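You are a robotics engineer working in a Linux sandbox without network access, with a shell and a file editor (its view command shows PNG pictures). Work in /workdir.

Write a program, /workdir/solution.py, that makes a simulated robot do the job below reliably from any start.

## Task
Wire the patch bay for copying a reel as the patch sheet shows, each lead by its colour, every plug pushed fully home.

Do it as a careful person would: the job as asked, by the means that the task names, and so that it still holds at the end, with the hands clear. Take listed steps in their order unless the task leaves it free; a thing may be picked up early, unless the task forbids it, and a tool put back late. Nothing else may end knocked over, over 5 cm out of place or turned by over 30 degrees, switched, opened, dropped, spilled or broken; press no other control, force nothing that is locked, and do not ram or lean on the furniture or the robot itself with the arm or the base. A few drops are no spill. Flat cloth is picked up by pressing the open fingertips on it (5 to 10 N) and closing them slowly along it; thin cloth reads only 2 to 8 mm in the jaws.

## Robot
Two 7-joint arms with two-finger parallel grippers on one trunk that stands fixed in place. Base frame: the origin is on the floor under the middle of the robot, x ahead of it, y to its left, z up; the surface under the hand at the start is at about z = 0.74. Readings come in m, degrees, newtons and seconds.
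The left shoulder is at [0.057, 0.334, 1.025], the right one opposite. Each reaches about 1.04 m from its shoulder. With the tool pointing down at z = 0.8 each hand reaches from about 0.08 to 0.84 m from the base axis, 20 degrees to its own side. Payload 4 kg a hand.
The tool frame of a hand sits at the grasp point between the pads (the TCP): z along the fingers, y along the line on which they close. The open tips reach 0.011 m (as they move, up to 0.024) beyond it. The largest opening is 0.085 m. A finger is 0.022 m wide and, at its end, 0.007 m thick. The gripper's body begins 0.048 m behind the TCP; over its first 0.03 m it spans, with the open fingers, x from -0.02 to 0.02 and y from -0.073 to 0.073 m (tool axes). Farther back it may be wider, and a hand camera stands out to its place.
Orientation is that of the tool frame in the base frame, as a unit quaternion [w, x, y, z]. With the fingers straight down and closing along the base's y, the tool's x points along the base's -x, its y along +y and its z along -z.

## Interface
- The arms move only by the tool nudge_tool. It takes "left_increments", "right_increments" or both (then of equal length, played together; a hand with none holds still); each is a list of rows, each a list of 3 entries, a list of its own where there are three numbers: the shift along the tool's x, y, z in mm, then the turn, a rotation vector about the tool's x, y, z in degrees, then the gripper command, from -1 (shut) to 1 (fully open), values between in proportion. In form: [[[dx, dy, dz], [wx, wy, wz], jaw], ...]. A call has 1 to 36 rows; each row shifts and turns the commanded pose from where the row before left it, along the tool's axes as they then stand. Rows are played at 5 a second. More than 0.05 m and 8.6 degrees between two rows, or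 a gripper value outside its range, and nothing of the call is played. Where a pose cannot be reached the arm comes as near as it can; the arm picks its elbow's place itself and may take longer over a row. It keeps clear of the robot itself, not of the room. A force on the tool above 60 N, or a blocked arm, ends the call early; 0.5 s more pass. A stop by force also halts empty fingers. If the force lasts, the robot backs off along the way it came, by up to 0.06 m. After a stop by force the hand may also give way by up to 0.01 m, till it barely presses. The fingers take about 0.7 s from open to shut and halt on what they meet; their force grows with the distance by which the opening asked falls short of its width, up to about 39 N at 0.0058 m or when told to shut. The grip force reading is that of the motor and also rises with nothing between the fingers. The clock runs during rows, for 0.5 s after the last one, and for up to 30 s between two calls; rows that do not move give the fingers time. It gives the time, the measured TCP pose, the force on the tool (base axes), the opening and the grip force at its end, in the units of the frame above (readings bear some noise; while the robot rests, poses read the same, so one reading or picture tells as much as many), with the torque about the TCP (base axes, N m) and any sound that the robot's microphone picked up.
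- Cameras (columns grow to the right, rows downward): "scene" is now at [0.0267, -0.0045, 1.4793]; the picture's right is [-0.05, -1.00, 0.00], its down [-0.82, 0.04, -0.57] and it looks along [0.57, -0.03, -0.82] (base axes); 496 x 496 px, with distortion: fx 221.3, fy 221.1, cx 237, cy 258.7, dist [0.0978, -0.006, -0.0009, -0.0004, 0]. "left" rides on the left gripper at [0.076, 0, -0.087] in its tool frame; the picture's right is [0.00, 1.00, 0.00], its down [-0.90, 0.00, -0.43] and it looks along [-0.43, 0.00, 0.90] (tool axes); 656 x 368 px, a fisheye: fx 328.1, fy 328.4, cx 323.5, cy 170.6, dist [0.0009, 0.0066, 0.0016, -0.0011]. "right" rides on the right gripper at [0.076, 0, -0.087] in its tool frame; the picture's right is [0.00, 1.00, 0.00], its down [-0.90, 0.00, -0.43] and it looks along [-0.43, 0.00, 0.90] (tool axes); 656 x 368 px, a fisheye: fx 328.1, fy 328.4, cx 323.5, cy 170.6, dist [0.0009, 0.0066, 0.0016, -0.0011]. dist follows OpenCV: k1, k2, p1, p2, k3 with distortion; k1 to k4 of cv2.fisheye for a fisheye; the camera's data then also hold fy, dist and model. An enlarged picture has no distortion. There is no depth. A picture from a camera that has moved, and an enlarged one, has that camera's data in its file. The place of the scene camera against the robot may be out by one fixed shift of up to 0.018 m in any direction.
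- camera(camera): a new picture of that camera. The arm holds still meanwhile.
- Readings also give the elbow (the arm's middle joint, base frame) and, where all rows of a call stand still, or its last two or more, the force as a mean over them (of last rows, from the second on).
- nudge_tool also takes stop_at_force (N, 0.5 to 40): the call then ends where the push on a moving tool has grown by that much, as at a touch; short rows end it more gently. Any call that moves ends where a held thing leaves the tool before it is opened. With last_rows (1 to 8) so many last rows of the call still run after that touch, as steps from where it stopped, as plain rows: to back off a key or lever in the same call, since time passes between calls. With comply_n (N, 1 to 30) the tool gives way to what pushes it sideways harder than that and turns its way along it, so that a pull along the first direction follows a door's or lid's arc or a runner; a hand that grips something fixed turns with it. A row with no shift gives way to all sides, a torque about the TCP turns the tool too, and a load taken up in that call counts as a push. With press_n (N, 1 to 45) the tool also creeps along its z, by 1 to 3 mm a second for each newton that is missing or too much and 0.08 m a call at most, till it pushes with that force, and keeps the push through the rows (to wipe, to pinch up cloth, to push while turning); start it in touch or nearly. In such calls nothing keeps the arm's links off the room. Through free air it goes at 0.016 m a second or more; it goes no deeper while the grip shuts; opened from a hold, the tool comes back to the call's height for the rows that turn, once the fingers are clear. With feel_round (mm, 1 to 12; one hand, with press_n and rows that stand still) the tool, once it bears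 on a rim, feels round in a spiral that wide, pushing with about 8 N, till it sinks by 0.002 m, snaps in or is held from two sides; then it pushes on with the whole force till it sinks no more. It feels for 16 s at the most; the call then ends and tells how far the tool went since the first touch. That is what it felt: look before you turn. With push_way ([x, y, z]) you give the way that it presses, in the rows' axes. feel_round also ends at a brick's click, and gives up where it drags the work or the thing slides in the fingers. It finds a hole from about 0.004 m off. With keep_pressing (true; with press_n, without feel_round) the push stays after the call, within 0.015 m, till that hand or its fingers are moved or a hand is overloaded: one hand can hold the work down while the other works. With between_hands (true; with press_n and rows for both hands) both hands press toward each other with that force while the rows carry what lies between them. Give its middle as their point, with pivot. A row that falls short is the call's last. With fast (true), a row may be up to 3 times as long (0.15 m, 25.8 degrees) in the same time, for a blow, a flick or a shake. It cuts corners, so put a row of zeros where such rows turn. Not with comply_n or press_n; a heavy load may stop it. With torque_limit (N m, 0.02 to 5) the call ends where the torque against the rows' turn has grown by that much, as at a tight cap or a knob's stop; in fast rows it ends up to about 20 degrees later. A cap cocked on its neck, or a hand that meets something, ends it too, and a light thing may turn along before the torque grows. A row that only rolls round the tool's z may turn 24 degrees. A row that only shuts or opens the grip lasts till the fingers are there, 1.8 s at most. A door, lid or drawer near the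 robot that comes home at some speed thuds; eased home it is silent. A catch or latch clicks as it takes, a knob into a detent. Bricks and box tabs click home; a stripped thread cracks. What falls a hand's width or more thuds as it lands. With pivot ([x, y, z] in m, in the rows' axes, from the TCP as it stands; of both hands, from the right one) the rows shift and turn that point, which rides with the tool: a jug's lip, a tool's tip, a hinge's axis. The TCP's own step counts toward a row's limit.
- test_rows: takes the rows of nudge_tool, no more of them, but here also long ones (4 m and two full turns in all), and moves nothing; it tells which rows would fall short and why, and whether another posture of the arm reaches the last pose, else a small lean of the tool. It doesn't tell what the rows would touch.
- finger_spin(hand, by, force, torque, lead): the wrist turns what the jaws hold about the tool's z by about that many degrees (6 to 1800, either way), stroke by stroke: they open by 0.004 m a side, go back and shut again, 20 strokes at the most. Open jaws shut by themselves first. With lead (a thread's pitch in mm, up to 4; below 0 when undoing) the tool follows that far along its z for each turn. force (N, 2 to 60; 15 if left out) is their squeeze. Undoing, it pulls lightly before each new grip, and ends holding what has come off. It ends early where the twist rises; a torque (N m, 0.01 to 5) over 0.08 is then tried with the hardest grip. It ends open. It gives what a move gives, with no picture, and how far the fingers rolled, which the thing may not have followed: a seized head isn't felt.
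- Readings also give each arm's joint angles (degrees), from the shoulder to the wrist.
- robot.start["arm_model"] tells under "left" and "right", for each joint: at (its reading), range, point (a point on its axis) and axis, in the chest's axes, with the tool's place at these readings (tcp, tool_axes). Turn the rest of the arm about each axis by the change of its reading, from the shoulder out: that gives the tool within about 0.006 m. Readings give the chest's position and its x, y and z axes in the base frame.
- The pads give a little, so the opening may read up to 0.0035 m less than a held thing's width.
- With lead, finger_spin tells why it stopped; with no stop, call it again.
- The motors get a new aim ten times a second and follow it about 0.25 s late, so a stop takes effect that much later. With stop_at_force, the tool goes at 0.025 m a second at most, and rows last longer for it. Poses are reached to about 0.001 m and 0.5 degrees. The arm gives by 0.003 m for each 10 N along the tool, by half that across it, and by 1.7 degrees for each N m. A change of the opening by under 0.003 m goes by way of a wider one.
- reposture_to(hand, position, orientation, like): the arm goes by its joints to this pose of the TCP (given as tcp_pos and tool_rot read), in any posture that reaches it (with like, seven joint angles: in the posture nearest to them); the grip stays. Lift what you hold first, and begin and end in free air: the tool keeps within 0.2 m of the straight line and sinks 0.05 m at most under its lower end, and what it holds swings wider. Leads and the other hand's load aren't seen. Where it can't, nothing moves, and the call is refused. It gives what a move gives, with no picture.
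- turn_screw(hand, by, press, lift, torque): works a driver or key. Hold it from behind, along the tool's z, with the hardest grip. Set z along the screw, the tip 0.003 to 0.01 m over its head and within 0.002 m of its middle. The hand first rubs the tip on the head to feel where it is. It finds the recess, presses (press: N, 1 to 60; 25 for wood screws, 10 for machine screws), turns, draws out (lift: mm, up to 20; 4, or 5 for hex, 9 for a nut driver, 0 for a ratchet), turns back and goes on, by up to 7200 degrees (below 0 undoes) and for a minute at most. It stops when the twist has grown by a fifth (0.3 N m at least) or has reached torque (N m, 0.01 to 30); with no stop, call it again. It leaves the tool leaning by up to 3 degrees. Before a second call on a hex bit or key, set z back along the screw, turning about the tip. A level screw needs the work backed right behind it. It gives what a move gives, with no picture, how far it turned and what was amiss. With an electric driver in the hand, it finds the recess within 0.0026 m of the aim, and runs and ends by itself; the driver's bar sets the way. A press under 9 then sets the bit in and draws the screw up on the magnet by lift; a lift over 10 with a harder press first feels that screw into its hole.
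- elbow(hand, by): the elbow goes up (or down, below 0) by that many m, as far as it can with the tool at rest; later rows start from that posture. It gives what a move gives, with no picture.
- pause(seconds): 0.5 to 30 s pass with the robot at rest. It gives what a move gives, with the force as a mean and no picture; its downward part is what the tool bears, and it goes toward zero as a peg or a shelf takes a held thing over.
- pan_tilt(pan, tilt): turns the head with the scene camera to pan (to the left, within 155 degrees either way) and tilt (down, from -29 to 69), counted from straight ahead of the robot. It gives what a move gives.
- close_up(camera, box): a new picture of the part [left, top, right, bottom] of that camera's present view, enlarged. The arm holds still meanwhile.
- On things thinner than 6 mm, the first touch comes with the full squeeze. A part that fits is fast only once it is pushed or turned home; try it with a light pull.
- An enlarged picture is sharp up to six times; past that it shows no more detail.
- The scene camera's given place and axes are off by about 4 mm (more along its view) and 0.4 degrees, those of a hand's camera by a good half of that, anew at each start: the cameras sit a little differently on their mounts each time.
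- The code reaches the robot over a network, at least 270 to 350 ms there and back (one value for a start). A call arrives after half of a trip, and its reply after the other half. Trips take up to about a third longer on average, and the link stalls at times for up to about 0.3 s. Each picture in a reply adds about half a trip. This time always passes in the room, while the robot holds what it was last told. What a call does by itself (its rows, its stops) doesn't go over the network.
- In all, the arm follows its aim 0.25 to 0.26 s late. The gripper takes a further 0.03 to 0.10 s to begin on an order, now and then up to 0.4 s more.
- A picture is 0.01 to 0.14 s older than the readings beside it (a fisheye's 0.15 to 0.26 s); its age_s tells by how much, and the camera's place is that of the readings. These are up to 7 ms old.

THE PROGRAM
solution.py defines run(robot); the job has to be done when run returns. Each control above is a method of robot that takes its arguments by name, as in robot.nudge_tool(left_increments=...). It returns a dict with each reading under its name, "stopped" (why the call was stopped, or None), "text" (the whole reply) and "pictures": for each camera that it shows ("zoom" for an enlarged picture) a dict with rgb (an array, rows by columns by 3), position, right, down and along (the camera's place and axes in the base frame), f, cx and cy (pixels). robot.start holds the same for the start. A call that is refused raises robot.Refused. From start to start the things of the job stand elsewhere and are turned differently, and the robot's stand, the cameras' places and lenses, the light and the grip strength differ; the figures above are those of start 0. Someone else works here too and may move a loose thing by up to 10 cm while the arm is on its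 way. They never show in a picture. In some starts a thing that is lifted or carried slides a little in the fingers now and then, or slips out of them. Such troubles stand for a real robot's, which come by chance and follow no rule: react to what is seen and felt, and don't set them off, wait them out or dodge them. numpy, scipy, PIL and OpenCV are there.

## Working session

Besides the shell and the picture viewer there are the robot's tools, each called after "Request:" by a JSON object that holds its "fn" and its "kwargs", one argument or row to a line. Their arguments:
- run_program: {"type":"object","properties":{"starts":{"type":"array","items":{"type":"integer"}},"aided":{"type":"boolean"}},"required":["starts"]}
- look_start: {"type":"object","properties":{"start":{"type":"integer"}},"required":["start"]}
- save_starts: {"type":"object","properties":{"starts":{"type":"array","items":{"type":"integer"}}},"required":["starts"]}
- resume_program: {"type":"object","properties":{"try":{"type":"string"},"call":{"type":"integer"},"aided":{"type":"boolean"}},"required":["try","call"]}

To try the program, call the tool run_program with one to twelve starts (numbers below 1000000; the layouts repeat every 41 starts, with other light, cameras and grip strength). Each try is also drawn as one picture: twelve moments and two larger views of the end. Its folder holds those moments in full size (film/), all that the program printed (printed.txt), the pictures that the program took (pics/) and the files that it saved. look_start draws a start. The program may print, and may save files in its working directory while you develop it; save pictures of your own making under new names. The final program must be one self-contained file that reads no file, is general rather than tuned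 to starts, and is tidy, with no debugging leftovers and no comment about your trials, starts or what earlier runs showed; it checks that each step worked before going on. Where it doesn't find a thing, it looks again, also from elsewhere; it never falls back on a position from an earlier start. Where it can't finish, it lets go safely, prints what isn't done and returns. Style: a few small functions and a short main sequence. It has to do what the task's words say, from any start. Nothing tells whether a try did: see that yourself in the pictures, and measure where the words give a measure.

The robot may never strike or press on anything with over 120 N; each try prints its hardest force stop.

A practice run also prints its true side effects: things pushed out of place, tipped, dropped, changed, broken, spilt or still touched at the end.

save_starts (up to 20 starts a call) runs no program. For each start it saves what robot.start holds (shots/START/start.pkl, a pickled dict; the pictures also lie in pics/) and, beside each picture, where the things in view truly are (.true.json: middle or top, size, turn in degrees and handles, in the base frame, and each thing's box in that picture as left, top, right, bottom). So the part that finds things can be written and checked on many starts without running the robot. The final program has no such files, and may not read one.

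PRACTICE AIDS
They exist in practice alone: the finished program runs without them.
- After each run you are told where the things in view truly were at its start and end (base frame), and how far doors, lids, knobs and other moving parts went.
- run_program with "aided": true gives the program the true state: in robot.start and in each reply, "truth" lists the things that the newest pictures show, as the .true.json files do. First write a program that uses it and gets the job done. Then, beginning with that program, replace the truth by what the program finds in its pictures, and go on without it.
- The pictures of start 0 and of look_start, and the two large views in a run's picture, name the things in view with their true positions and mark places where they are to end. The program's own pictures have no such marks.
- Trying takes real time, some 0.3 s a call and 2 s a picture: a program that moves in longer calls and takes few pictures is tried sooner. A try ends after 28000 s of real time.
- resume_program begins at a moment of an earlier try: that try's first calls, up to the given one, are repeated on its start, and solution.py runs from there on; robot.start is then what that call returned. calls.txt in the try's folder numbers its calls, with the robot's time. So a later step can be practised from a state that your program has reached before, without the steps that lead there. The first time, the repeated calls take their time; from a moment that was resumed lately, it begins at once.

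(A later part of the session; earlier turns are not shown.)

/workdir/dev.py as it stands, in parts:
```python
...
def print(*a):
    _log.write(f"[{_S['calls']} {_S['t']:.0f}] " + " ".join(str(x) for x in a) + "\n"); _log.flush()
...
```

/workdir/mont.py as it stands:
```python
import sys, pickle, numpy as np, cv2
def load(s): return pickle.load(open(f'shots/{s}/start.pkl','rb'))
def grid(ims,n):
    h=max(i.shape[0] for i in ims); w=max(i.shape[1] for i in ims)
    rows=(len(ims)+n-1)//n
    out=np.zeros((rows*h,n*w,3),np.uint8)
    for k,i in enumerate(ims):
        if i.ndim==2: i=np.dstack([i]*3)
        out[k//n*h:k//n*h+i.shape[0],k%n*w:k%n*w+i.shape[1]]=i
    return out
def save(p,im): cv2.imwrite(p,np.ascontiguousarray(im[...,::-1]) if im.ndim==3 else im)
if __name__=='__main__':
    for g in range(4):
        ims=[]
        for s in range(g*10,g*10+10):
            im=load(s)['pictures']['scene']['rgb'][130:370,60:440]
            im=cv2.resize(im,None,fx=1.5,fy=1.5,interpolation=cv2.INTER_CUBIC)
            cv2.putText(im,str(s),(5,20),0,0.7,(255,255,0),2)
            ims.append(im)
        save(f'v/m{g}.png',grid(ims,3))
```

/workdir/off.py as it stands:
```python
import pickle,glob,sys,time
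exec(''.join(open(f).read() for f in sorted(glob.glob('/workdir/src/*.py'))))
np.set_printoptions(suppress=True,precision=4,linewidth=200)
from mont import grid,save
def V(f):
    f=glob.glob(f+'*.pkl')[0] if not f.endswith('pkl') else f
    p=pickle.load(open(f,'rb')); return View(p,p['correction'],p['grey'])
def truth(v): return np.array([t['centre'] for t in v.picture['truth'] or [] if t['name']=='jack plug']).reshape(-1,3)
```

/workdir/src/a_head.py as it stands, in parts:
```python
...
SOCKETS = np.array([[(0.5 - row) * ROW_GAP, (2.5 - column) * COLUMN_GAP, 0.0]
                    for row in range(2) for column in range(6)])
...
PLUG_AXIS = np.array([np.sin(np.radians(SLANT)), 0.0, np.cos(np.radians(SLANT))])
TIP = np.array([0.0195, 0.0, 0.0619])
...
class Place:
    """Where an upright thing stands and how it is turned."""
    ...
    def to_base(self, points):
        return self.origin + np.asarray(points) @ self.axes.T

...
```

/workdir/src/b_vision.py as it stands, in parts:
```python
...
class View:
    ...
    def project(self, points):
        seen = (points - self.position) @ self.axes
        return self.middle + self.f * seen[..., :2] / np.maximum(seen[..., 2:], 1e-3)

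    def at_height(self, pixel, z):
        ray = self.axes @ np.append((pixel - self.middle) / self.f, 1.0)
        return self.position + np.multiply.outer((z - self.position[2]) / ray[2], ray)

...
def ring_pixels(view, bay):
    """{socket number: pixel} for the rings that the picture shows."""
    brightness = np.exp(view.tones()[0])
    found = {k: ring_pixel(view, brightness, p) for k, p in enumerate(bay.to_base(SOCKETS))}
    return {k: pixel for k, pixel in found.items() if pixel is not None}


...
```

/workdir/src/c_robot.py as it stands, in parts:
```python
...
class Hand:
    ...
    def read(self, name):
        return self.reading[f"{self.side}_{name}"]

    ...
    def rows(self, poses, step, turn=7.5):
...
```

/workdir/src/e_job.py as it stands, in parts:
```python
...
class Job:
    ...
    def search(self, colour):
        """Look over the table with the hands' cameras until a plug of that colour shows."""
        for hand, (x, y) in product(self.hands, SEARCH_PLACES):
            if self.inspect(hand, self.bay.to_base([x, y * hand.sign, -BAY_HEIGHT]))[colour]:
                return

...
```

```bash
cd /workdir && ./br.sh 021_start27,021_start33,021_start36,021_start38 | cut -c1-1700
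```

```text
021_start27 | @17 t29 SHORT left ([ 0.6684 -0.0782 0.9087] h-103 d78) for ([ 0.6715 -0.1144 0.8965] h-136 d100) [ 28 75 -3 | @19 t31 SHORT left ([ 0.6627 -0.0778 0.9091] h-106 d79) for ([ 0.573 -0.0856 0.9339] h-181 d115) [ 29 75 -36 | @21 t33 SHORT left ([ 0.6621 -0.0773 0.9089] h-108 d79) for ([ 0.6783 -0.0875 0.872 ] h-181 d100) [ 29 75 -3
@41 t67 blue | @54 take r h97 s0.97 t30 | to 8 h180 | p3 home 33.3 snap | @108 take r h-124 s0.97 t80 | regrip | excess -12 0.0147 | @128 t234 !! the plug does not lie well between the pads | @146 take r h86 s0.96 t30 | excess -5 0.0149 | to 2 h180 | p7 home 32.2 snap
@209 t359 yellow | @231 t411 !! no yellow plug can be found that a hand can grip
@236 t419 red | @249 take l h-106 s0.99 t30 | to 10 h-180 | p2 home 33.1 snap | @297 take r h112 d8 s0.97 t72 | regrip | excess 0 0.0149 | to 0 h180 | p3 home 32.0 snap
@344 t613 green | @357 take r h90 s0.97 t30 | to 6 h180 | p3 home 35.3 snap | @410 take l h-124 s0.98 t80 | regrip | excess 5 0.0147 | to 4 h-190 | p2 home 34.4 snap
@454 t814 white | @467 take l h-83 s0.99 t30 | to 7 h-180 | p2 home 33.0 snap | @515 take r h123 s0.96 t80 | regrip | excess 0 0.0148 | to 5 h180 | p2 home 32.5 snap
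@559 t1013 yellow | @572 take l h-83 s0.99 t30 | to 11 h-180 | p2 home 32.6 snap | lay_anew | @630  {'heard': 'pop'} None | to 11 h190 | p2 home 29.5 snap | @672 take r h-116 s0.97 t90 a0.036 | @684 t1306 !! the yellow plug had to be moved first | @689 t1312 FILLED 9
021_start33
@41 t74 blue | @54 take r h82 s0.99 t30 | to 8 h180 | p2 home 34.1 snap | @102 take l h-121 s0.98 t80 | regrip | excess -2 0.0149 | to 2 h-180 | p2 home 31.1 snap
@144 t267 yellow | @157 take l h-108 s0.99 t80 | regrip | excess -8 0.0148 | to 11 h-180 | p2 home 27.2  | p0 home 35.3 snap | lay_anew | @230  {'heard': 'pop'} None | to 11 h180 | p2 home 34.3 snap | @266 take l h-112 s0.94 t105 a0.036 | @277 t566 !! the yellow plug had to be moved first | @295 take r h-160 d2 s0.98 t78 | regrip | excess 12 0.015 | @315 t632 !! the plug does not lie well between the pads | @317 t635 REFUSED reposture_to it found no way there; nothing moved | lay_anew | @326  {'heard': 'pop'} None | to 11 h180 | p3 home 34.6 snap | @370 take l h-122 s0.97 t90 | regrip | @380 t787 FORCE left [-1.3, 1.2, 3.8] [0.5245, -0.196, 0.7616] | excess 8 0.015 | to 3 h-180 | @482  {} stopped in row 25 (left hand): force | p20 @482 t976 FORCE left [-0.8, -1.0, 3.9] [0.5256, -0.2528, 0.783] | @482 t976 SHORT left ([ 0.5256 -0.2528 0.783 ] h-87 d45) for ([ 0.5244 -0.2562 0.7762] h-87 d45) [ 16 72 -50 7 | @484 t979 !! the left hand did not get where it was sent
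@489 t988 red | @502 take l h-29 s0.98 t30 | to 10 h-190 | p2 home 33.0 snap | @550 take r h120 d28 s0.98 t62 | regrip | excess -21 0.0151 | @569 t1134 !! the plug does not lie well between the pads | @587 take r h110 s0.99 t80 | regrip | @606 t1191 !! the right hand has no clean grip on the plug | @624 take r h107 s0.99 t80 | regrip | @643 t1249 !! the right hand has no clean grip on the plug | lay_anew | @652  {'heard': 'pop'} None | to 10 h170 | p2 home 33.1 snap | @677 t1348 FILLED 4
021_start36 | @13 t23 SHORT left ([ 0.6858 -0.0758 1.0132] h-90 d65) for ([ 0.7136 -0.1212 1.009 ] h-90 d65) [ 24 69 -41 1 | @17 t29 SHORT left ([ 0.6819 -0.125 0.915 ] h-90 d70) for ([ 0.6869 -0.1768 0.8964] h-135 d100) [ 28 75 -38  | @19 t30 SHORT left ([ 0.6789 -0.1257 0.9142] h-91 d71) for ([ 0.5879 -0.1497 0.9338] h-180 d115) [ 29 76 -38 | @21 t32 SHORT left ([ 0.6784 -0.1256 0.9149] h-92 d70) for ([ 0.6933 -0.1498 0.872 ] h-180 d100) [ 29 76 -38
@41 t66 blue | @54 take r h68 s0.98 t30 | to 8 h180 | p2 home 32.5 snap | @89 t160 SHORT left ([ 0.6058 -0.1949 1.0405] h-90 d65) for ([ 0.6213 -0.2333 0.9394] h-90 d65) [ 35 66 -39 4 | @102 take r h-109 s0.98 t80 a0.036 | @114 t228 !! the blue plug had to be moved first | @132 take r h115 s0.97 t80 | @140  {} stopped in row 11 (right hand): force | @140 t274 SHORT right ([0.5249 0.0647 0.8046] h87 d80) for ([0.5236 0.1137 0.778 ] h87 d80) [ 20 54 -31 76 23  | @142 t277 !! the right hand did not get where it was sent | @160 take r h95 s0.80 t30 | @164 t306 !! the blue plug has moved | lay_anew | @173  {'heard': 'pop'} None | to 8 h180 | p3 home 33.9 snap | @216 take r h63 s0.79 t30 | excess 21 0.015 | @225 t437 !! the plug does not lie well between the pads
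@230 t445 yellow | @243 take l h-109 s0.98 t30 | to 3 h-190 | p2 home 33.3 snap | @289 take r h120 d9 s0.98 t71 | regrip | excess 7 0.0149 | to 11 h180 | p3 home 42.7 snap
@332 t630 red | @345 take l h-103 s0.98 t30 | to 10 h-190 | p2 home 33.1 snap | @391 take r h97 s0.99 t80 | regrip | excess 5 0.0148 | to 0 h180 | p2 home 37.7 snap
@432 t823 green | @445 take r h123 s0.96 t80 | regrip | excess 7 0.0148 | to 6 h180 | p2 home 39.2  | p0 home 36.0  | @500  {} stopped in row 2 (right hand): the arm was blocked | sweep | @504  {} stopped in row 1 (right hand): force | p1 @504 t963 SHORT right ([ 0.6566 -0.0248 0.8444] h-179 d119) for ([ 0.5769 -0.0245 0.8461] h180 d120) [ 18 49 - | p19 @605 t1109 !! the pin does not find its socket | @623 take l h166 s0.98 t80 | regrip | excess 26 0.0148 | @643 t1169 !! the plug does not lie well between the pads | @661 take l h-165 s0.98 t80 | regrip | @674 t1218 FORCE left [2.5, -1.1, 4.0] [0.5439, 0.0332, 0.7636] | excess 13 0.0148 | @680 t1226 !! the plug does not lie well between the pads | @698 take l h-165 s0.98 t80 | regrip | excess 11 0.0147 | @717 t1285 !! the plug does not lie well between the pads | @735 take l h-166 s0.98 t80 | regrip | excess 13 0.0149 | @752 t1340 !! the plug does not lie well between the pads | @757 t1346 FILLED 5
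021_start38 | @17 t28 SHORT left ([ 0.6599 -0.08 0.9067] h-106 d81) for ([ 0.6639 -0.1132 0.8965] h-135 d100) [ 29 75 -47 
@41 t69 yellow | @54 take l h-72 s0.98 t30 | to 11 h-180 | p2 home 33.0 snap | @98 take r h111 s0.98 t105 a0.012 | regrip | excess -11 0.0148 | @118 t204 !! the plug does not lie well between the pads | @136 take r h105 s0.97 t80 | regrip | excess 7 0.0147 | to 3 h180 | p2 home 39.0 snap
@178 t305 blue | @191 take r h90 s0.96 t30 | to 8 h180 | p2 home 34.6 snap | @243 take r h-123 s0.98 t80 | regrip | excess -10 0.015 | @262 t470 !! the plug does not lie well between the pads | @280 take r h83 s0.97 t30 | excess 2 0.0146 | to 2 h180 | p2 home 34.4 snap
@315 t559 red | @328 take l h-103 s0.98 t30 | to 10 h-190 | p2 home 35.2 snap | @369 take r h108 s0.98 t90 a0.036 | @379 t689 !! the red plug had to be moved first | @397 take r h-162 s0.97 t80 | regrip | excess -5 0.0148 | to 0 h180 | p5 home 32.8  | @453 t815 SHORT right ([0.6686 0.0253 0.8814] h-180 d120) for ([0.6739 0.0262 0.8977] h180 d122) [ 13 59 -55 7
@458 t823 green | @471 take r h74 s0.98 t30 | to 6 h180 | p2 home 33.5 snap | @518 take r h-112 s0.98 t90 | regrip | excess 17 0.0148 | @538 t974 !! the plug does not lie well between the pads | @539 t976 FORCE right [4.8, -3.8, -6.6] [0.4529, 0.1705, 1.0954] | @540 reposture_to {'heard': 'thud'} None | @556 take r h-76 s0.99 t80 | @562  {} stopped in row 29 (right hand): force | @562 t1020 SHORT right ([0.5501 0.2364 0.7797] h86 d80) for ([0.5464 0.2448 0.7767] h87 d80) [ 42 74 -24 30 18  | @564 t1024 !! the right hand did not get where it was sent | @588 take l h-52 s0.98 t30 | @596  {} stopped in row 23 (left hand): force | @596 t1084 SHORT left ([0.5818 0.0262 0.8004] h180 d80) for ([0.551 0.0297 0.7767] h180 d80) [ 11 69 -49 52 40  | @598 t1087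 !! the left hand did not get where it was sent | lay_anew | @607  {'heard': 'pop'} None | @608 t1122 SHORT left ([0.616 0.0244 1.0803] h-148 d89) for ([0.5312 0.0248 1.2092] h-85 d30) [ 26 59 -52 8 48  | @610  {'heard': 'thud, thud'} None | @610 t1124 SHORT left ([0.616 0.0248 1.0814] h-148 d89) for ([0.6171 0.0241 1.1704] h-148 d89) [ 26 59 -52 7 48 | @610 t1124 !! the left hand did not get where it was sent
@615 t1132 white | @628 take l h-101 s0.98 t30 | to 7 h-190 | p2 home 37.0  | p0 home 31.8  | sweep | p3 home 32.0  | sweep | p3 home 37.4  | sweep | p2 home 35.3 snap | @758 t1373 FILLED 7
```

```bash
cd /workdir && cat kin0.py | head -60; python - <<'E'
import pickle
s=pickle.load(open('shots/0/start.pkl','rb'))
for side in('left','right'):
    m=s['arm_model'][side]
    print(side, m if len(str(m))<1500 else str(m)[:1500])
E
cat sc.sh gp.py
```

```text
import numpy as np, pickle
from scipy.spatial.transform import Rotation as Rot
def rot(axis,a):
    x,y,z=axis; K=np.array([[0,-z,y],[z,0,-x],[-y,x,0]]); return np.eye(3)+np.sin(a)*K+(1-np.cos(a))*K@K
class Kin:
    def __init__(s,start,h):
        m=start['arm_model'][h]; s.c=np.array(start['chest position']); A=np.array(start['chest axes']).T
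        s.at=np.radians(m['at']); s.lim=np.radians(m['range'])
        s.pt=np.array(m['point'])@A.T+s.c; s.ax=np.array(m['axis'])@A.T; s.ax/=np.linalg.norm(s.ax,axis=1)[:,None]
        s.tcp=A@np.array(m['tcp'])+s.c; s.R=A@np.array(m['tool_axes']).T
    def fk(s,q):
        R=np.eye(3);t=np.zeros(3);P=[];W=[]
        for i in range(7):
            P.append(R@s.pt[i]+t);W.append(R@s.ax[i])
            Q=rot(s.ax[i],q[i]-s.at[i]); t=t+R@(s.pt[i]-Q@s.pt[i]); R=R@Q
        return R@s.tcp+t,R@s.R,np.array(P),np.array(W)
    def ik(s,q,p,R,it=60,center=0.0):
        q=np.array(q,float)
        for k in range(it):
            t,Q,P,W=s.fk(q)
            e=np.r_[p-t,0.3*Rot.from_matrix(R@Q.T).as_rotvec()]
            if np.linalg.norm(e)<1e-4 and (center==0 or k>it-10): break
            J=np.r_[np.cross(W,t-P).T,0.3*W.T]
            Ji=J.T@np.linalg.inv(J@J.T+1e-4*np.eye(6))
            d=Ji@e
            if center and k<it-15:
                mid=s.lim.mean(1);hw=(s.lim[:,1]-s.lim[:,0])/2
                u=(q-mid)/hw
                d+=(np.eye(7)-Ji@J)@(-center*u**7/hw)
            d*=min(1,0.3/max(np.abs(d).max(),1e-9))
            q=np.clip(q+d,s.lim[:,0],s.lim[:,1])
        return q,np.linalg.norm(e)
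    def margin(s,q): return np.degrees(min((q-s.lim[:,0]).min(),(s.lim[:,1]-q).min()))
def Rz(d): return rot([0,0,1],np.radians(d))
def grasp_R(az,phi):
    d=Rz(az)@[1,0,0];up=np.array([0,0,1.]);f=np.radians(phi)
    z=np.cos(f)*d-np.sin(f)*up;x=np.sin(f)*d+np.cos(f)*up
    return np.c_[x,np.cross(z,x),z]
if __name__=='__main__':
    st=pickle.load(open('shots/0/start.pkl','rb'))
    k=Kin(st,'left')
    for q,p in [([-24.7, 97.8, -116.3, 107.0, 90.0, 117.3, 175.2],[.4785,.2448,.8142]),([10.2, 55.6, -59.9, 62.6, 45.9, 83.8, 119.2],[.5489,.0019,.9279])]:
        print(k.fk(np.radians(q))[0]-p)
    print(np.round(k.fk(np.zeros(7))[2],4),np.round(k.fk(np.zeros(7))[3],3),k.fk(np.zeros(7))[:2])
    k2=Kin(st,'right');print(np.round(k2.fk(np.zeros(7))[2],4),np.round(k2.fk(np.zeros(7))[3],3),k2.fk(np.zeros(7))[:2])
    rng=np.random.default_rng(0)
    def best(p,R):
        out=[]
        for j7 in (-120,0,120):
          for j1,j3 in ((-30,-50),(30,50),(0,0)):
            q,e=k.ik(np.radians([j1,35,j3,90,0,50,j7]),np.array(p),R,center=0.5)
            if e<1e-3: out.append((k.margin(q),q))
        if not out: return 'none'
        m,q=max(out,key=lambda a:a[0]); return round(m),np.round(np.degrees(q)).astype(int).tolist(),np.round(k.fk(q)[2][3],2)
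    for p in ([0.47,0.25,0.765],[0.38,0.1,0.765],[0.38,-0.15,0.765]):
        for az in range(-180,180,30): print('pick',p,az,best(p,grasp_R(az,28)))
    for p in ([0.52,0.1,0.82],[0.58,-0.14,0.82]):
        for az in range(-180,180,30): print('ins',p,az,best(p,grasp_R(az,118)))
left {'at': [-37.61, 25.1, -65.97, 86.43, 22.96, 83.33, 151.01], 'range': [[-175.0, 175.0], [-126.0, 126.0], [-175.0, 175.0], [2.0, 145.0], [-175.0, 175.0], [-117.0, 117.0], [-175.0, 175.0]], 'point': [[0.06, 0.33, -0.1284], [0.0567, 0.3343, 0.0], [0.1235, 0.3938, 0.1905], [0.1916, 0.443, 0.3835], [0.3701, 0.3374, 0.3618], [0.4621, 0.2862, 0.3495], [0.462, 0.2861, 0.1821]], 'axis': [[0.0, 0.0, -1.0], [-0.6103, 0.7922, 0.0], [0.336, 0.2589, 0.9056], [0.4066, 0.8274, -0.3874], [0.8689, -0.4813, -0.116], [0.4846, 0.8748, 0.0], [0.0002, -0.0001, -1.0]], 'slides': [False, False, False, False, False, False, False], 'tcp': [0.462, 0.286, 0.04], 'tool_axes': [[-1.0, -0.0001, -0.0002], [-0.0001, 1.0, -0.0001], [0.0002, -0.0001, -1.0]]}
right {'at': [-5.45, 31.0, -41.91, 77.96, 20.54, 78.69, 143.66], 'range': [[-175.0, 175.0], [-126.0, 126.0], [-175.0, 175.0], [2.0, 145.0], [-175.0, 175.0], [-117.0, 117.0], [-175.0, 175.0]], 'point': [[0.06, -0.33, -0.1284], [0.0595, -0.3354, 0.0], [0.1668, -0.352, 0.1803], [0.2714, -0.3572, 0.3629], [0.4329, -0.231, 0.3242], [0.5165, -0.1694, 0.3034], [0.5164, -0.1692, 0.136]], 'axis': [[0.0, 0.0, 1.0], [0.0949, 0.9955, 0.0], [-0.5127, 0.0489, -0.8572], [-0.4994, 0.7951, 0.344], [-0.79, -0.581, 0.1961], [-0.5925, 0.8056, -0.0001], [-0.0001, 0.0, 1.0]], 'slides': [False, False, False, False, False, False, False], 'tcp': [0.5164, -0.1692, -0.0061], 'tool_axes': [[-1.0, 0.0001, -0.0001], [0.0001, 1.0, 0.0], [0.0001, 0.0, -1.0]]}
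#!/bin/bash
ls runs/$1/*_s.pkl | grep -v survey | awk 'NR%3==1'
import sys, cv2, numpy as np, pickle
from mont import grid, save
out,n,sc=sys.argv[1],int(sys.argv[2]),float(sys.argv[3])
ims=[]
for f in sys.argv[4:]:
    im=pickle.load(open(f,'rb'))['rgb'] if f.endswith('pkl') else cv2.imread(f)[...,::-1]
    k=sc/im.shape[1]
    im=cv2.resize(np.ascontiguousarray(im),None,fx=k,fy=k,interpolation=cv2.INTER_AREA if k<1 else cv2.INTER_CUBIC)
    cv2.putText(im,f.split('/')[-1][:-4],(3,14),0,0.45,(255,255,0),1); ims.append(im)
save(out,grid(ims,n))
```

```bash
cd /workdir && cat > pic.py <<'E'
"""pic.py RUN:call[:kind] ... -> names of the last picture of that kind before the call"""
import sys,re
for a in sys.argv[1:]:
    run,call,*kind=a.split(':'); kind=kind[0] if kind else 'scan'; got=[]
    for l in open(f'runs/{run}/log.txt'):
        m=re.match(r'\[(\d+) \d+\] +pic (\S+)',l)
        if m and int(m[1])<=int(call) and kind in m[2]: got.append(m[2])
    print(f'runs/{run}/{got[-3 if kind=="scan" else -1]}.pkl')
E
python gp.py v/a.png 4 480 $(python pic.py 021_start4:672 021_start8:705 021_start12:205 021_start14:290 021_start19:342 021_start27:627 021_start33:227 021_start1:440)
```

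```text
(no output)
```

View /workdir/v/a.png

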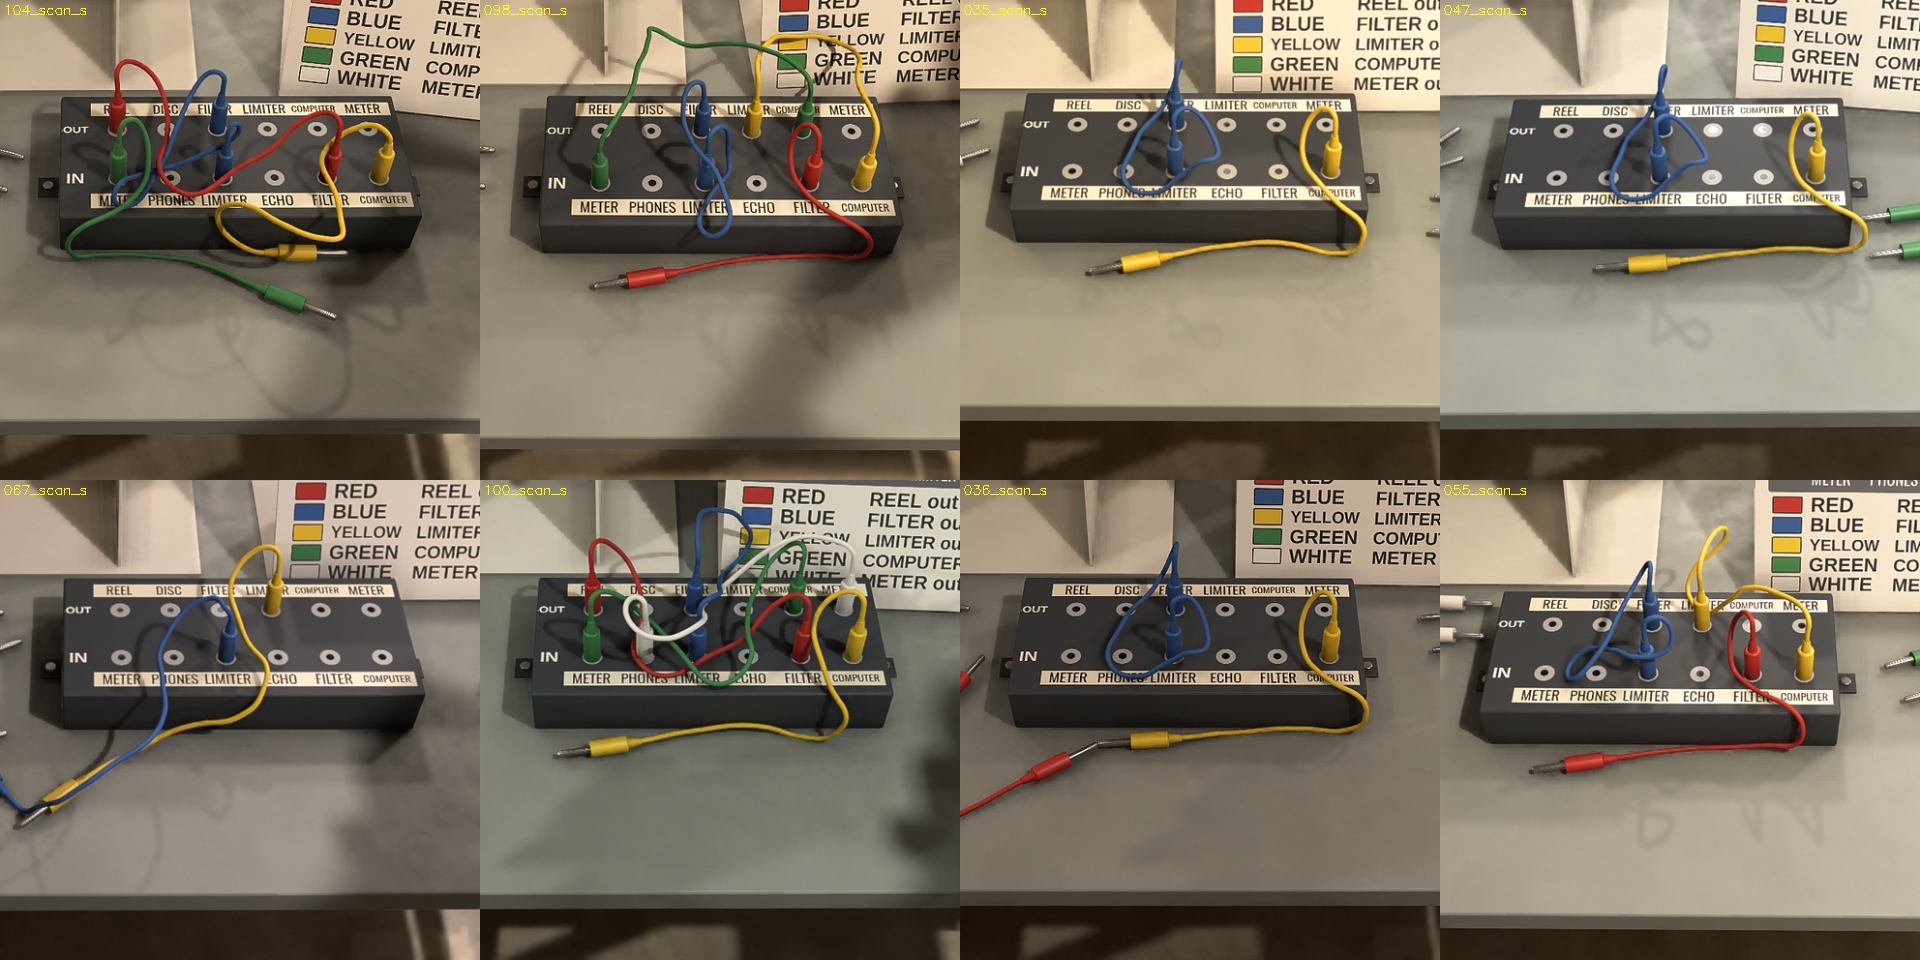

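```bash
cd /workdir && python gp.py v/a.png 4 480 $(python pic.py 021_start12:300:insert 021_start19:430:insert 021_start19:550:insert 021_start33:470:insert 021_start8:310:insert 021_start36:560:insert 021_start38:450:insert 021_start1:330:insert); show(){ awk -v a=$2 -v b=$3 '{n=substr($1,2)+0} n>=a&&n<=b' runs/$1/log.txt | grep -v "pic " | cut -c1-170 | head -${4:-30}; }; show 021_start12 205 260 22; echo; show 021_start19 459 500 14
```

```text
[208 387]   grip right 0.0 0.0146 29.2 ([ 0.6611 -0.1083  0.8222] h-180 d120) [-1.5, -3.0, 1.0] [  0  54 -46  94  86  46  90]
[209 392]   EXTRA nudge_tool {'heard': 'pop'} None
[210 409] > plug_in [right, T(11 h180), yellow]
[213 434] > insert [right, T(11 h180)]
[217 441] peck (0.0, 0.007, 0.0) -0.5 [-0.3, -0.5, 0.3]
[223 448] peck (0.0, 0.0, 0.0) -0.2 [-0.5, -0.2, 0.9]
[227 453] peck (0.0018, 0.0, 0.0) -0.4 [0.1, 0.5, 1.0]
[231 459] peck (-0.0018, 0.0, 0.0) -0.8 [-1.2, 0.3, -0.1]
[236 466] peck (0.0036, 0.0, 0.0) -0.9 [-0.7, -0.2, 0.4]
[241 472] peck (-0.0036, 0.0, 0.0) -1.4 [-0.2, 0.3, 0.3]
[246 479] peck (0.0054, 0.0, 0.0) -1.5 [0.6, 0.3, 0.7]
[251 486] peck (-0.0054, 0.0, 0.0) -2.4 [0.2, 0.0, 0.4]
[254 491] peck (0.0072, 0.0, 0.0) -1.7 [-1.0, 0.6, 0.0]
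[259 498] peck (-0.0072, 0.0, 0.0) -3.7 [-1.2, 0.0, 0.1]

[459 928] > take [right, G(P([ 0.5205 -0.0424  0.7472] h98 d-0 s0.98 e[0, 2, -1]) open 0.022 tilt 30 along 0.0), yellow]
[461 935]   relook 0.99 [0.2008 0.3932 0.    ] -0.057194708385281956
[465 943]   grip right 0.0 0.0147 35.5 ([ 0.5225 -0.0592  0.7619] h98 d30) [-0.2, 0.1, 1.8] [-32  86 -62  91  10  36  97]
[465 943] > plug_in [right, T(11 h180), yellow]
[469 974] > insert [right, T(11 h180)]
[473 980] peck (0.0, 0.007, 0.0) 0.7 [-1.5, 0.6, 1.2]
[479 988] peck (0.0, 0.0, 0.0) -0.2 [-0.1, -0.6, 1.0]
[482 992] peck (0.0018, 0.0, 0.0) 0.0 [-0.4, 0.7, 1.2]
[487 998] peck (-0.0018, 0.0, 0.0) 0.0 [-0.4, -0.1, 2.0]
[492 1005] peck (0.0036, 0.0, 0.0) -0.3 [-0.6, -0.5, 0.7]
[497 1011] peck (-0.0036, 0.0, 0.0) 0.5 [-0.1, 0.7, 0.3]
```

View /workdir/v/a.png

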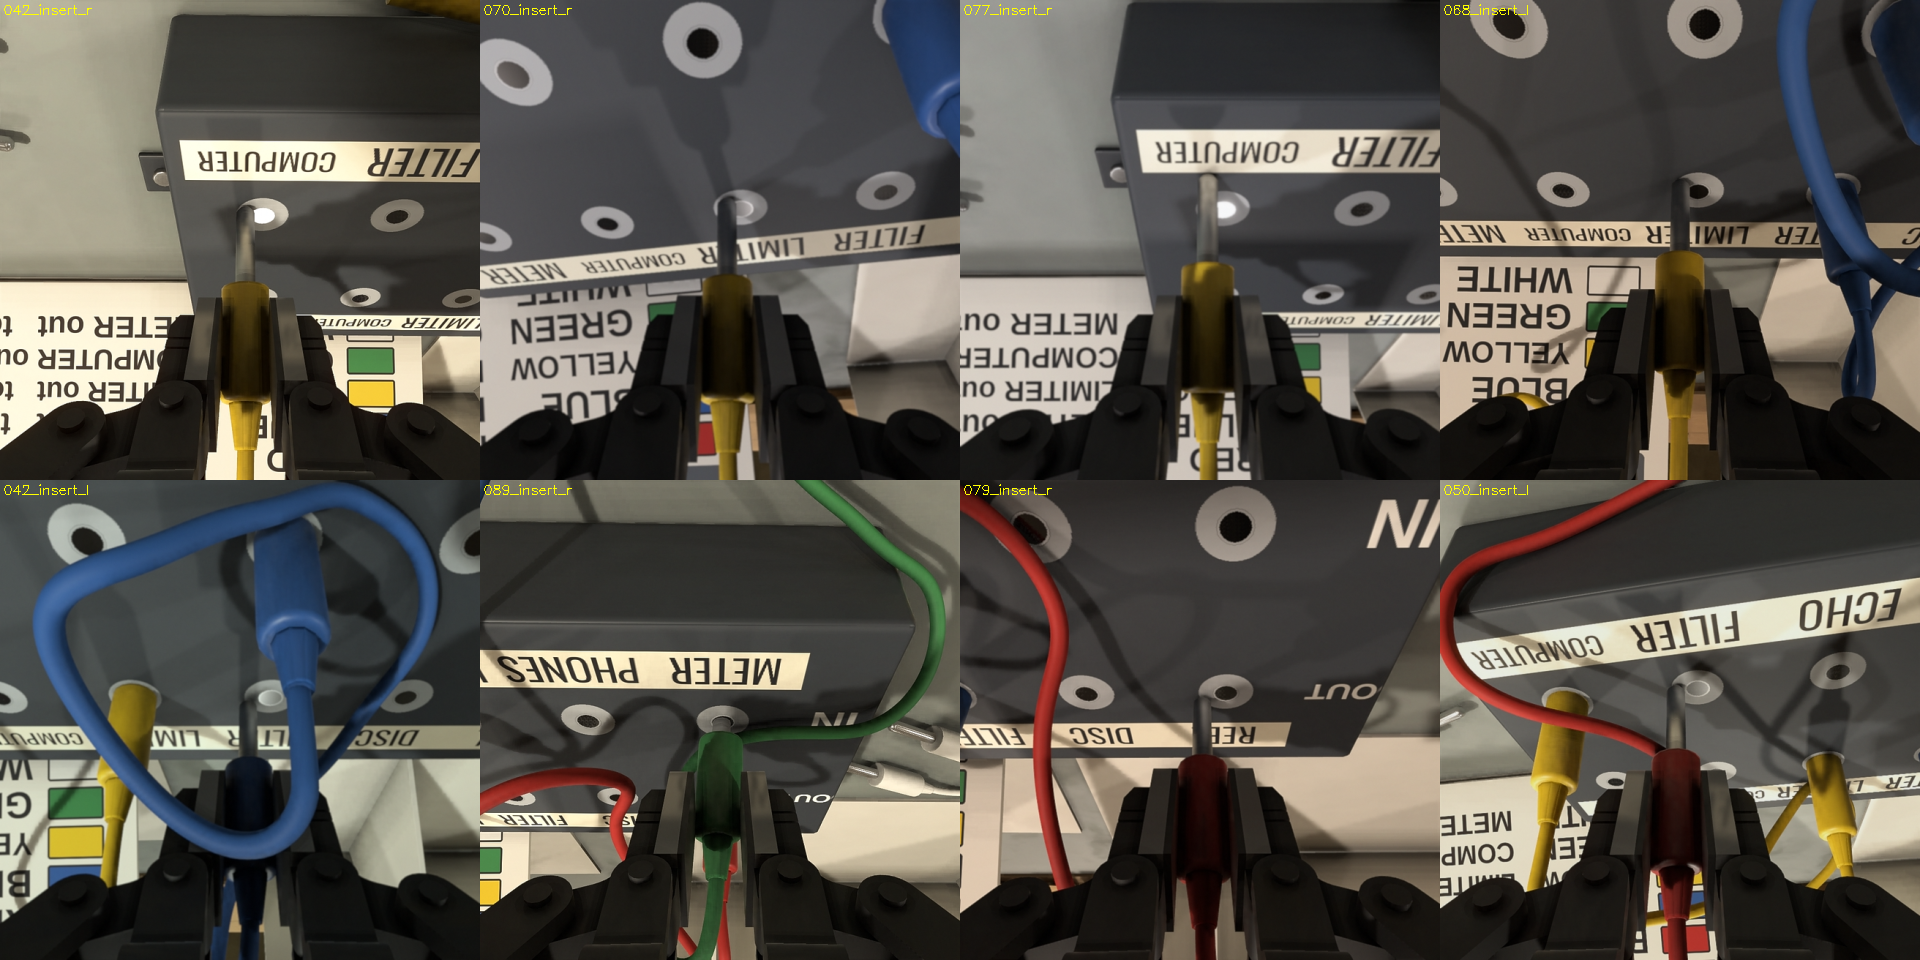

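```bash
cd /workdir && cat > t6.py <<'E'
from off import *
import re
for run in sorted(glob.glob('runs/%s_start*'%sys.argv[1])):
    bays={}; n=0; rows=[]; L=open(run+'/log.txt').read().splitlines()
    for i,l in enumerate(L):
        m=re.search(r'cal Place\(\[(.*?)\] (\S+)\)',l)
        if m: bays['lr'[len(bays)]]=Place(*map(float,m[1].split()),float(m[2]))
        m=re.search(r'> insert \[(\w)\w+, T\((\d+)',l)
        if m: side,sock=m[1],int(m[2]); first=True
        m=re.search(r'pic (\S+_insert_[lr])',l)
        if m and first:
            first=False
            v=V(run+'/'+m[1]+'.pkl'); pos,ax=v.picture['frames']['left' if side=='l' else 'right']
            S=bays[side].to_base(SOCKETS); rp=ring_pixels(v,bays[side])
            e=[(v.at_height(p,0.79)-S[k])[:2]*1000 for k,p in rp.items()]
            k=0
            for l2 in L[i+1:]:
                if 'peck' in l2: k+=1
                else: break
            rows.append(f"{side}{sock} p{k} "+(str(np.round(np.median(e,axis=0),1)) if e else '-'))
    print(run[9:], np.round(1000*(bays['l'].origin-bays['r'].origin),1), round(bays['l'].turn-bays['r'].turn,2), np.round(bays['l'].origin[:2]*1000,1),' | '.join(rows).replace('  ',' '))
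E
python t6.py 021
```

```text
start1 [ 0.2 -0.5  0. ] -0.41 [654.8  58.6] l11 p1 [1.6 0.5] | r3 p1 [-0.8 -0.5] | r8 p1 [-0.4 0.2] | l2 p1 [0.7 0.4] | l10 p1 [0.9 0. ] | r10 p1 [-1. -0.1] | r10 p1 [-0.9 0.2] | r6 p1 [0.1 0.1] | l4 p1 [0.9 0.5]
start10 [-0.1 -0.2 -0.1] -0.07 [554.8  59.3] l11 p1 [0.5 0.2] | r3 p1 [-0.4 0.1] | r8 p1 [ 0.4 -0. ] | l2 p1 [ 0.5 -0.1] | l10 p7 [0.2 0.2] | r10 p9 [-0. -0.1] | r6 p1 [ 0.4 -0.2] | l4 p1 [ 0.1 -0.1] | l7 p1 [ 0.4 -0.2]
start12 [ 0.6 -1.1 -0.2] -0.04 [705.6   9.4] r8 p1 [0. 0.1] | l2 p1 [-0.8 -0.7] | l11 p1 [-1.1 -0.7] | r11 p19 [-0.3 -0. ] | l11 p6 [-1. -0.6] | l10 p1 [-1.2 -0.5] | r0 p1 [0.6 0.4] | r6 p1 [0. 0.3] | l4 p2 [-0.8 -0.5]
start14 [-8.  -0.6  9.1] 0.61 [706.1  59. ] r8 p8 - | l2 p1 [-1.1 -0.6] | l11 p1 [-2.5 -1.1]
start19 [ 0.7 -0.4 -0.4] 0.01 [ 706.  -140.5] r8 p1 [ 0.6 -0.1] | r8 p1 [0.4 0.1] | r8 p1 [0.4 0.2] | l3 p1 [-0.4 -1. ] | r3 p19 [0.1 0.1] | r11 p19 [0.5 0.4] | r11 p1 [0.8 0.3] | r11 p3 [0.9 0.4]
start25 [ 0.4 -0.3 -0.8] -0.03 [705.  -91.1] l11 p1 [0.2 0.6] | r3 p1 [ 1. -0.5] | r8 p1 [ 0.9 -0.4] | r2 p1 [0.5 0.1] | r6 p1 [ 1.5 -0.2] | r4 p1 [0.9 0.1] | l10 p1 [0.2 0.3] | r0 p1 [ 1. -0.4] | l7 p1 [0.6 0.4]
start27 [-2.2 -0.2  1. ] -0.14 [704.3 -91.1] r8 p2 [-1.2 1.1] | r2 p6 [-0.7 1.1] | l10 p1 [1. 0.6] | r0 p2 [-0.7 1.4] | r6 p2 [-1.8 0.9] | l4 p1 [1.7 0.9] | l7 p1 [0.2 0.8] | r5 p1 [0.1 0.9] | l11 p1 [1.7 1. ] | r11 p1 [-0.3 0.6]
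start33 [-0.2 -0.4 -0.5] -0.03 [704.9   9.2] r8 p1 [ 0.8 -0.3] | l2 p1 [-0.9 -0.1] | l11 p1 [-0.7 -0.3] | r11 p1 [0.3 0.1] | r11 p2 [0.4 0. ] | l3 p19 [-0.5 -0.4] | l10 p1 [-0.8 -0.3] | r10 p1 [ 0.1 -0. ]
start36 [-0.5  1.3 -0.7] 0.43 [ 705.2 -140.3] r8 p1 [ 1.3 -0.2] | r8 p2 [ 1.8 -0. ] | l3 p1 [ 0.3 -1.1] | r11 p2 [1.2 0.5] | l10 p1 [ 0.1 -0.5] | r0 p1 [0.8 0.3] | r6 p1 [ 1.1 -0.1]
start38 [ 0.6  0.7 -1.5] -0.27 [705.6 -90.7] l11 p1 [-0.1 -0.4] | r3 p1 [0.4 0.2] | r8 p1 [0.8 0.1] | r2 p1 [0.8 0.2] | l10 p1 [-0. -0.3] | r0 p4 [0.9 0. ] | r6 p1 [ 1.3 -0.3] | l7 p1 [-0.4 -0.3]
start4 [-0.2 -0.4  0.2] -0.19 [ 655.2 -141. ] r8 p1 [-0.2 0.1] | r2 p2 [0.1 0. ] | l11 p1 [0.4 0.2] | r11 p1 [-0.1 -0.2] | r11 p1 [0.1 0.1] | l10 p1 [0.5 0.3] | r0 p1 [-0.1 0.2] | r6 p7 [-0.7 0.4] | r6 p1 [0. 0.3]
start8 [-0.5 -0.4 -0.9] 0.01 [555.  -90.7] l11 p1 [-0.2 0.1] | r3 p1 [1. 0.3] | r8 p1 [ 0.9 -0.1] | l2 p19 [-0.5 -0. ] | r8 p1 [0.8 0.1] | r2 p1 [0.8 0.1] | r6 p2 [ 0.7 -0.4] | l4 p2 [-0.6 0.4] | l10 p1 [-0.4 0. ] | r10 p3 [0.7 0.3]
```

```bash
cd /workdir && cat > t7.py <<'E'
from off import *
ims=[]
for f in sys.argv[1:]:
    v=V(f); pos,ax=v.picture['frames']['left' if f[-5]=='l' else 'right']
    tip=pos+ax@TIP; a=ax@PLUG_AXIS
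    im=np.clip((v.picture['rgb']/255.)**0.6*255,0,255).astype(np.uint8)
    for s in (0,0.015,0.03,0.047,0.064):
        for w in (-1,1):
            r=0.0031 if s<0.03 else 0.0075
            cv2.circle(im,tuple(np.round(v.project(tip-s*a+w*r*ax[:,1])).astype(int)),2,(255,0,255),-1)
    c=v.project(tip-0.025*a).astype(int); h=im.shape[0]//4
    ims.append(cv2.resize(im[max(c[1]-h,0):c[1]+h,c[0]-h*2//3:c[0]+h*2//3],(320,480)))
save('v/a.png',grid(ims,6))
E
python t7.py $(python pic.py 021_start12:300:insert 021_start19:430:insert 021_start33:470:insert 021_start8:310:insert 021_start10:340:insert 021_start10:520:insert 021_start33:250:insert 021_start33:350:insert 021_start19:225:insert 021_start19:265:insert 021_start4:355:insert 021_start4:395:insert)
```

```text
(no output)
```

View /workdir/v/a.png

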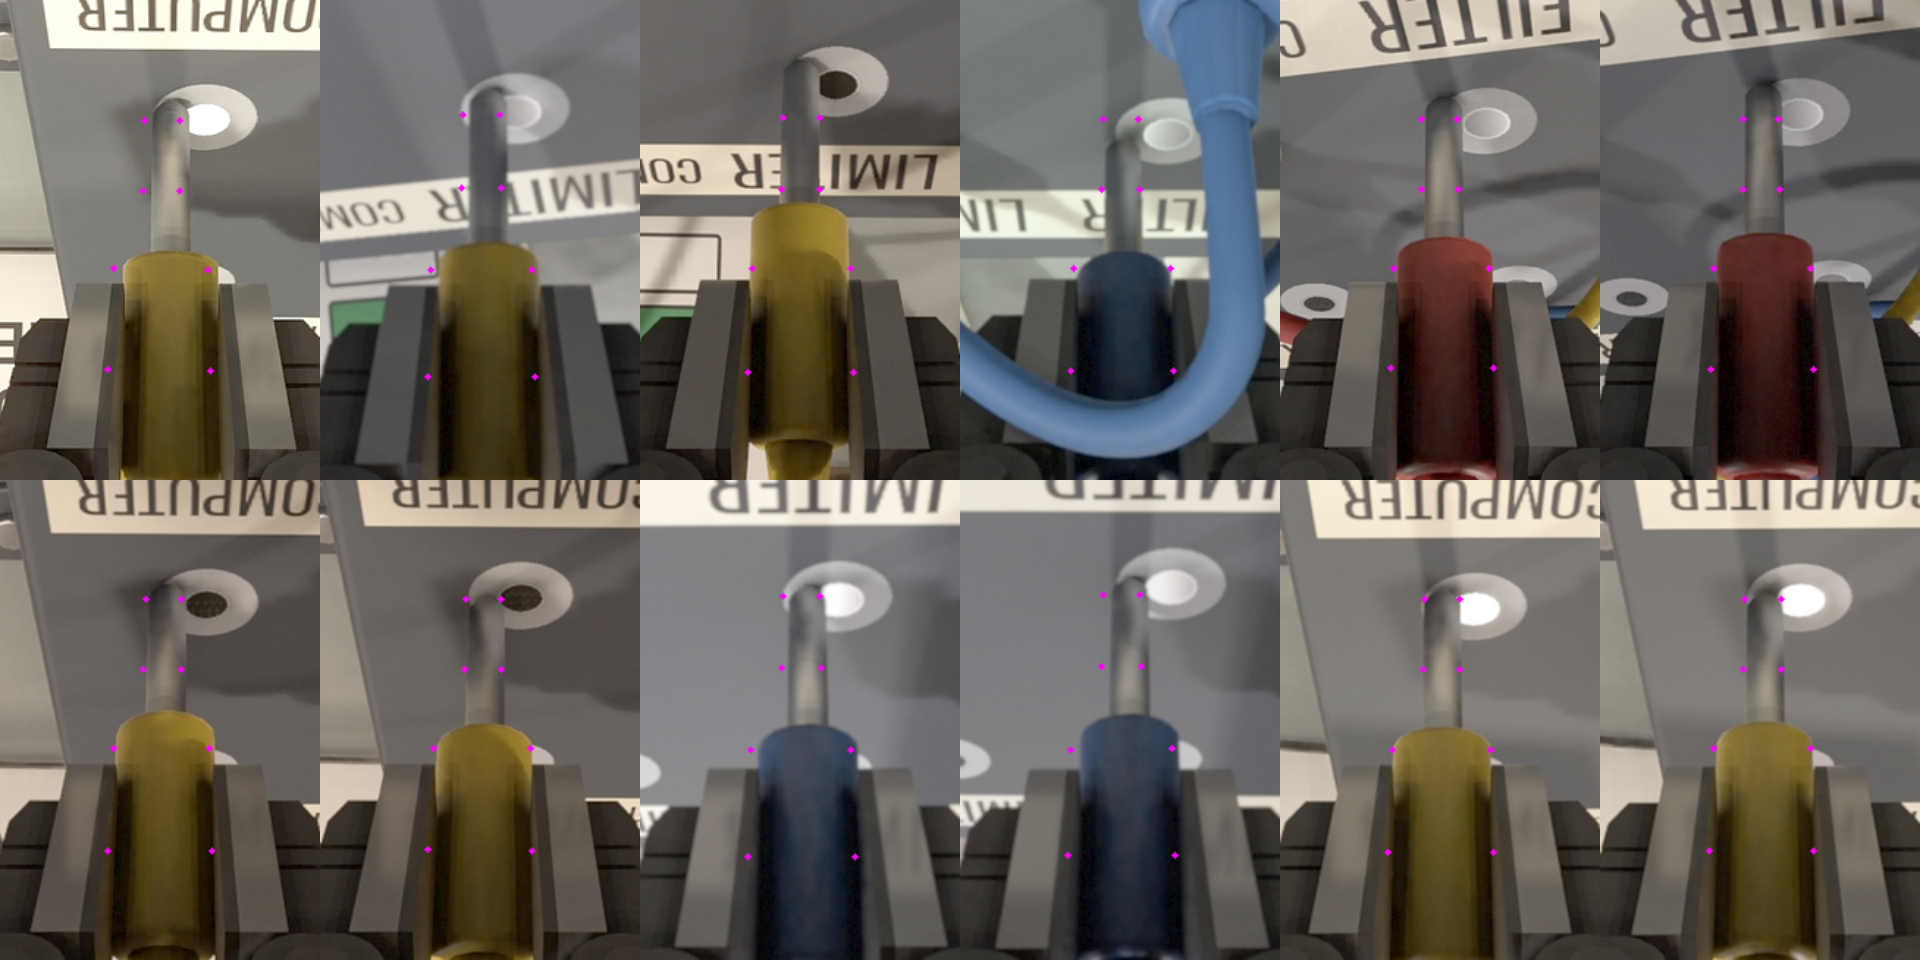

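```bash
cd /workdir && show(){ awk -v a=$2 -v b=$3 '{n=substr($1,2)+0} n>=a&&n<=b' runs/$1/log.txt | grep -v "pic " | cut -c1-190 | head -${4:-30}; }; grep -h " cal " runs/021_start*/log.txt | cut -c1-150; show 021_start38 446 453 12; python gp.py v/a.png 5 384 runs/021_start14/0{07,08,09,10,11}_*.pkl $(python pic.py 021_start38:505 021_start38:545 021_start38:572 021_start38:603 021_start38:615)
```

```text
[24 55]   cal Place([0.6548 0.0586 0.7895] -0.16) [0.0015 0.0025 0.002  0.0082 0.001  0.0055] [ 0.0174 -0.1054]
[37 82]   cal Place([0.6546 0.0591 0.7895] 0.25) [ 0.0012  0.0021 -0.0002  0.0022  0.0039 -0.0007] [-0.004  -0.0955]
[24 43]   cal Place([0.5548 0.0593 0.7901] 0.06) [-0.0019  0.0001 -0.0023 -0.0014 -0.     -0.0009] [ 0.0192 -0.0752]
[37 69]   cal Place([0.5549 0.0595 0.7902] 0.13) [-0.0025 -0.0004 -0.0011 -0.0051 -0.001  -0.0033] [ 0.0164 -0.0431]
[24 42]   cal Place([0.7056 0.0094 0.7891] 0.13) [-0.0061  0.0002 -0.0028 -0.0018  0.0015 -0.0017] [ 0.0499 -0.1384]
[37 69]   cal Place([0.705  0.0105 0.7893] 0.17) [ 0.0013 -0.0018 -0.0034  0.0024 -0.0075 -0.0064] [ 0.0431 -0.1425]
[24 50]   cal Place([0.7061 0.059  0.7887] 0.22) [-0.0022 -0.0037  0.0023 -0.0015  0.0052  0.0004] [ 0.0056 -0.0822]
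[37 77]   cal Place([0.7141 0.0596 0.7796] -0.39) [ 0.0081 -0.0006  0.0084 -0.0058 -0.008   0.0034] [ 0.0224 -0.1012]
[24 42]   cal Place([ 0.706  -0.1405  0.7897] -0.06) [-0.0006  0.0007 -0.0003  0.0031 -0.0026  0.0028] [ 0.0164 -0.0436]
[37 66]   cal Place([ 0.7053 -0.1401  0.7901] -0.07) [ 0.0001  0.0001  0.0051 -0.001  -0.0036  0.0027] [ 0.0121 -0.0405]
[24 53]   cal Place([ 0.705  -0.0911  0.7898] 0.12) [-0.0015  0.0004 -0.0026  0.0037 -0.0022 -0.0082] [ 0.0111 -0.0936]
[37 80]   cal Place([ 0.7046 -0.0908  0.7906] 0.15) [ 0.0045  0.0019 -0.0007  0.0003 -0.0008 -0.0014] [ 0.0202 -0.1087]
[24 42]   cal Place([ 0.7043 -0.0911  0.79  ] -0.36) [ 0.0022 -0.0004 -0.0034 -0.0036  0.0029  0.0024] [ 0.0196 -0.1247]
[37 67]   cal Place([ 0.7065 -0.0909  0.789 ] -0.22) [ 0.0026  0.0011 -0.0006  0.0084 -0.0049  0.0009] [ 0.0172 -0.1117]
[24 44]   cal Place([0.7049 0.0092 0.7894] 0.04) [ 0.0003  0.0003  0.0026 -0.0012 -0.0014 -0.0017] [ 0.0598 -0.1184]
[37 74]   cal Place([0.7051 0.0096 0.7899] 0.07) [ 0.0017 -0.0001  0.0002 -0.0028  0.0054 -0.0039] [ 0.097  -0.1421]
[24 42]   cal Place([ 0.7052 -0.1403  0.7904] 0.31) [-0.0033  0.0035 -0.0014 -0.0076  0.0016 -0.0066] [ 0.0418 -0.1351]
[37 66]   cal Place([ 0.7057 -0.1416  0.7911] -0.12) [ 0.0014  0.0006 -0.0025 -0.002  -0.0038  0.0037] [ 0.0312 -0.1342]
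[24 44]   cal Place([ 0.7056 -0.0907  0.7892] -0.18) [-0.0014  0.0002 -0.0048 -0.0009 -0.0084  0.0063] [ 0.0214 -0.0759]
[37 69]   cal Place([ 0.705  -0.0914  0.7907] 0.09) [-0.0005  0.0015  0.0028 -0.0013 -0.0022  0.0008] [ 0.0654 -0.1199]
[24 47]   cal Place([ 0.6552 -0.141   0.7902] -0.19) [ 0.0012  0.0013  0.0006 -0.0015 -0.0008  0.0041] [ 0.0333 -0.104 ]
[37 74]   cal Place([ 0.6554 -0.1406  0.79  ] -0.00) [ 0.0008  0.0003  0.0011  0.0035 -0.0009  0.001 ] [ 0.048  -0.1196]
[24 43]   cal Place([ 0.555  -0.0907  0.7898] -0.03) [-0.0015 -0.0003 -0.0007 -0.0031 -0.0007  0.0018] [-0.0485 -0.0954]
[37 69]   cal Place([ 0.5555 -0.0903  0.7907] -0.04) [-0.0005  0.0017 -0.0018  0.0029  0.003   0.0001] [ 0.006  -0.1177]
[446 807]   push 47.8 [-2.9, -2.5, 21.5] 
[447 808]   push 46.2 [0.5, 0.2, 22.8] 
[448 809]   push 44.8 [-0.3, -1.1, 26.2] 
[449 810]   push 39.5 [3.3, 0.6, 23.2] 
[450 811]   push 32.8 [5.3, 1.3, 20.5] 
[450 811] home 32.8 [5.3, 1.3, 20.5] 
[451 812]   EXTRA nudge_tool {'heard': 'snap'} None
[452 814]   grip right 0.026 0.0264 0.0 ([0.7212 0.0262 0.8211] h180 d122) [0.5, -0.1, -0.1] [ 14  67 -52  66  84  59 100]
[453 815]   SHORT right ([0.6686 0.0253 0.8814] h-180 d120) for ([0.6739 0.0262 0.8977] h180 d122) [ 13  59 -55  73  80  64  98]
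[453 815]   TEXT right joints allow a turn about the tool's z of: [350.0, -70.0]
[453 815] > scan []
```

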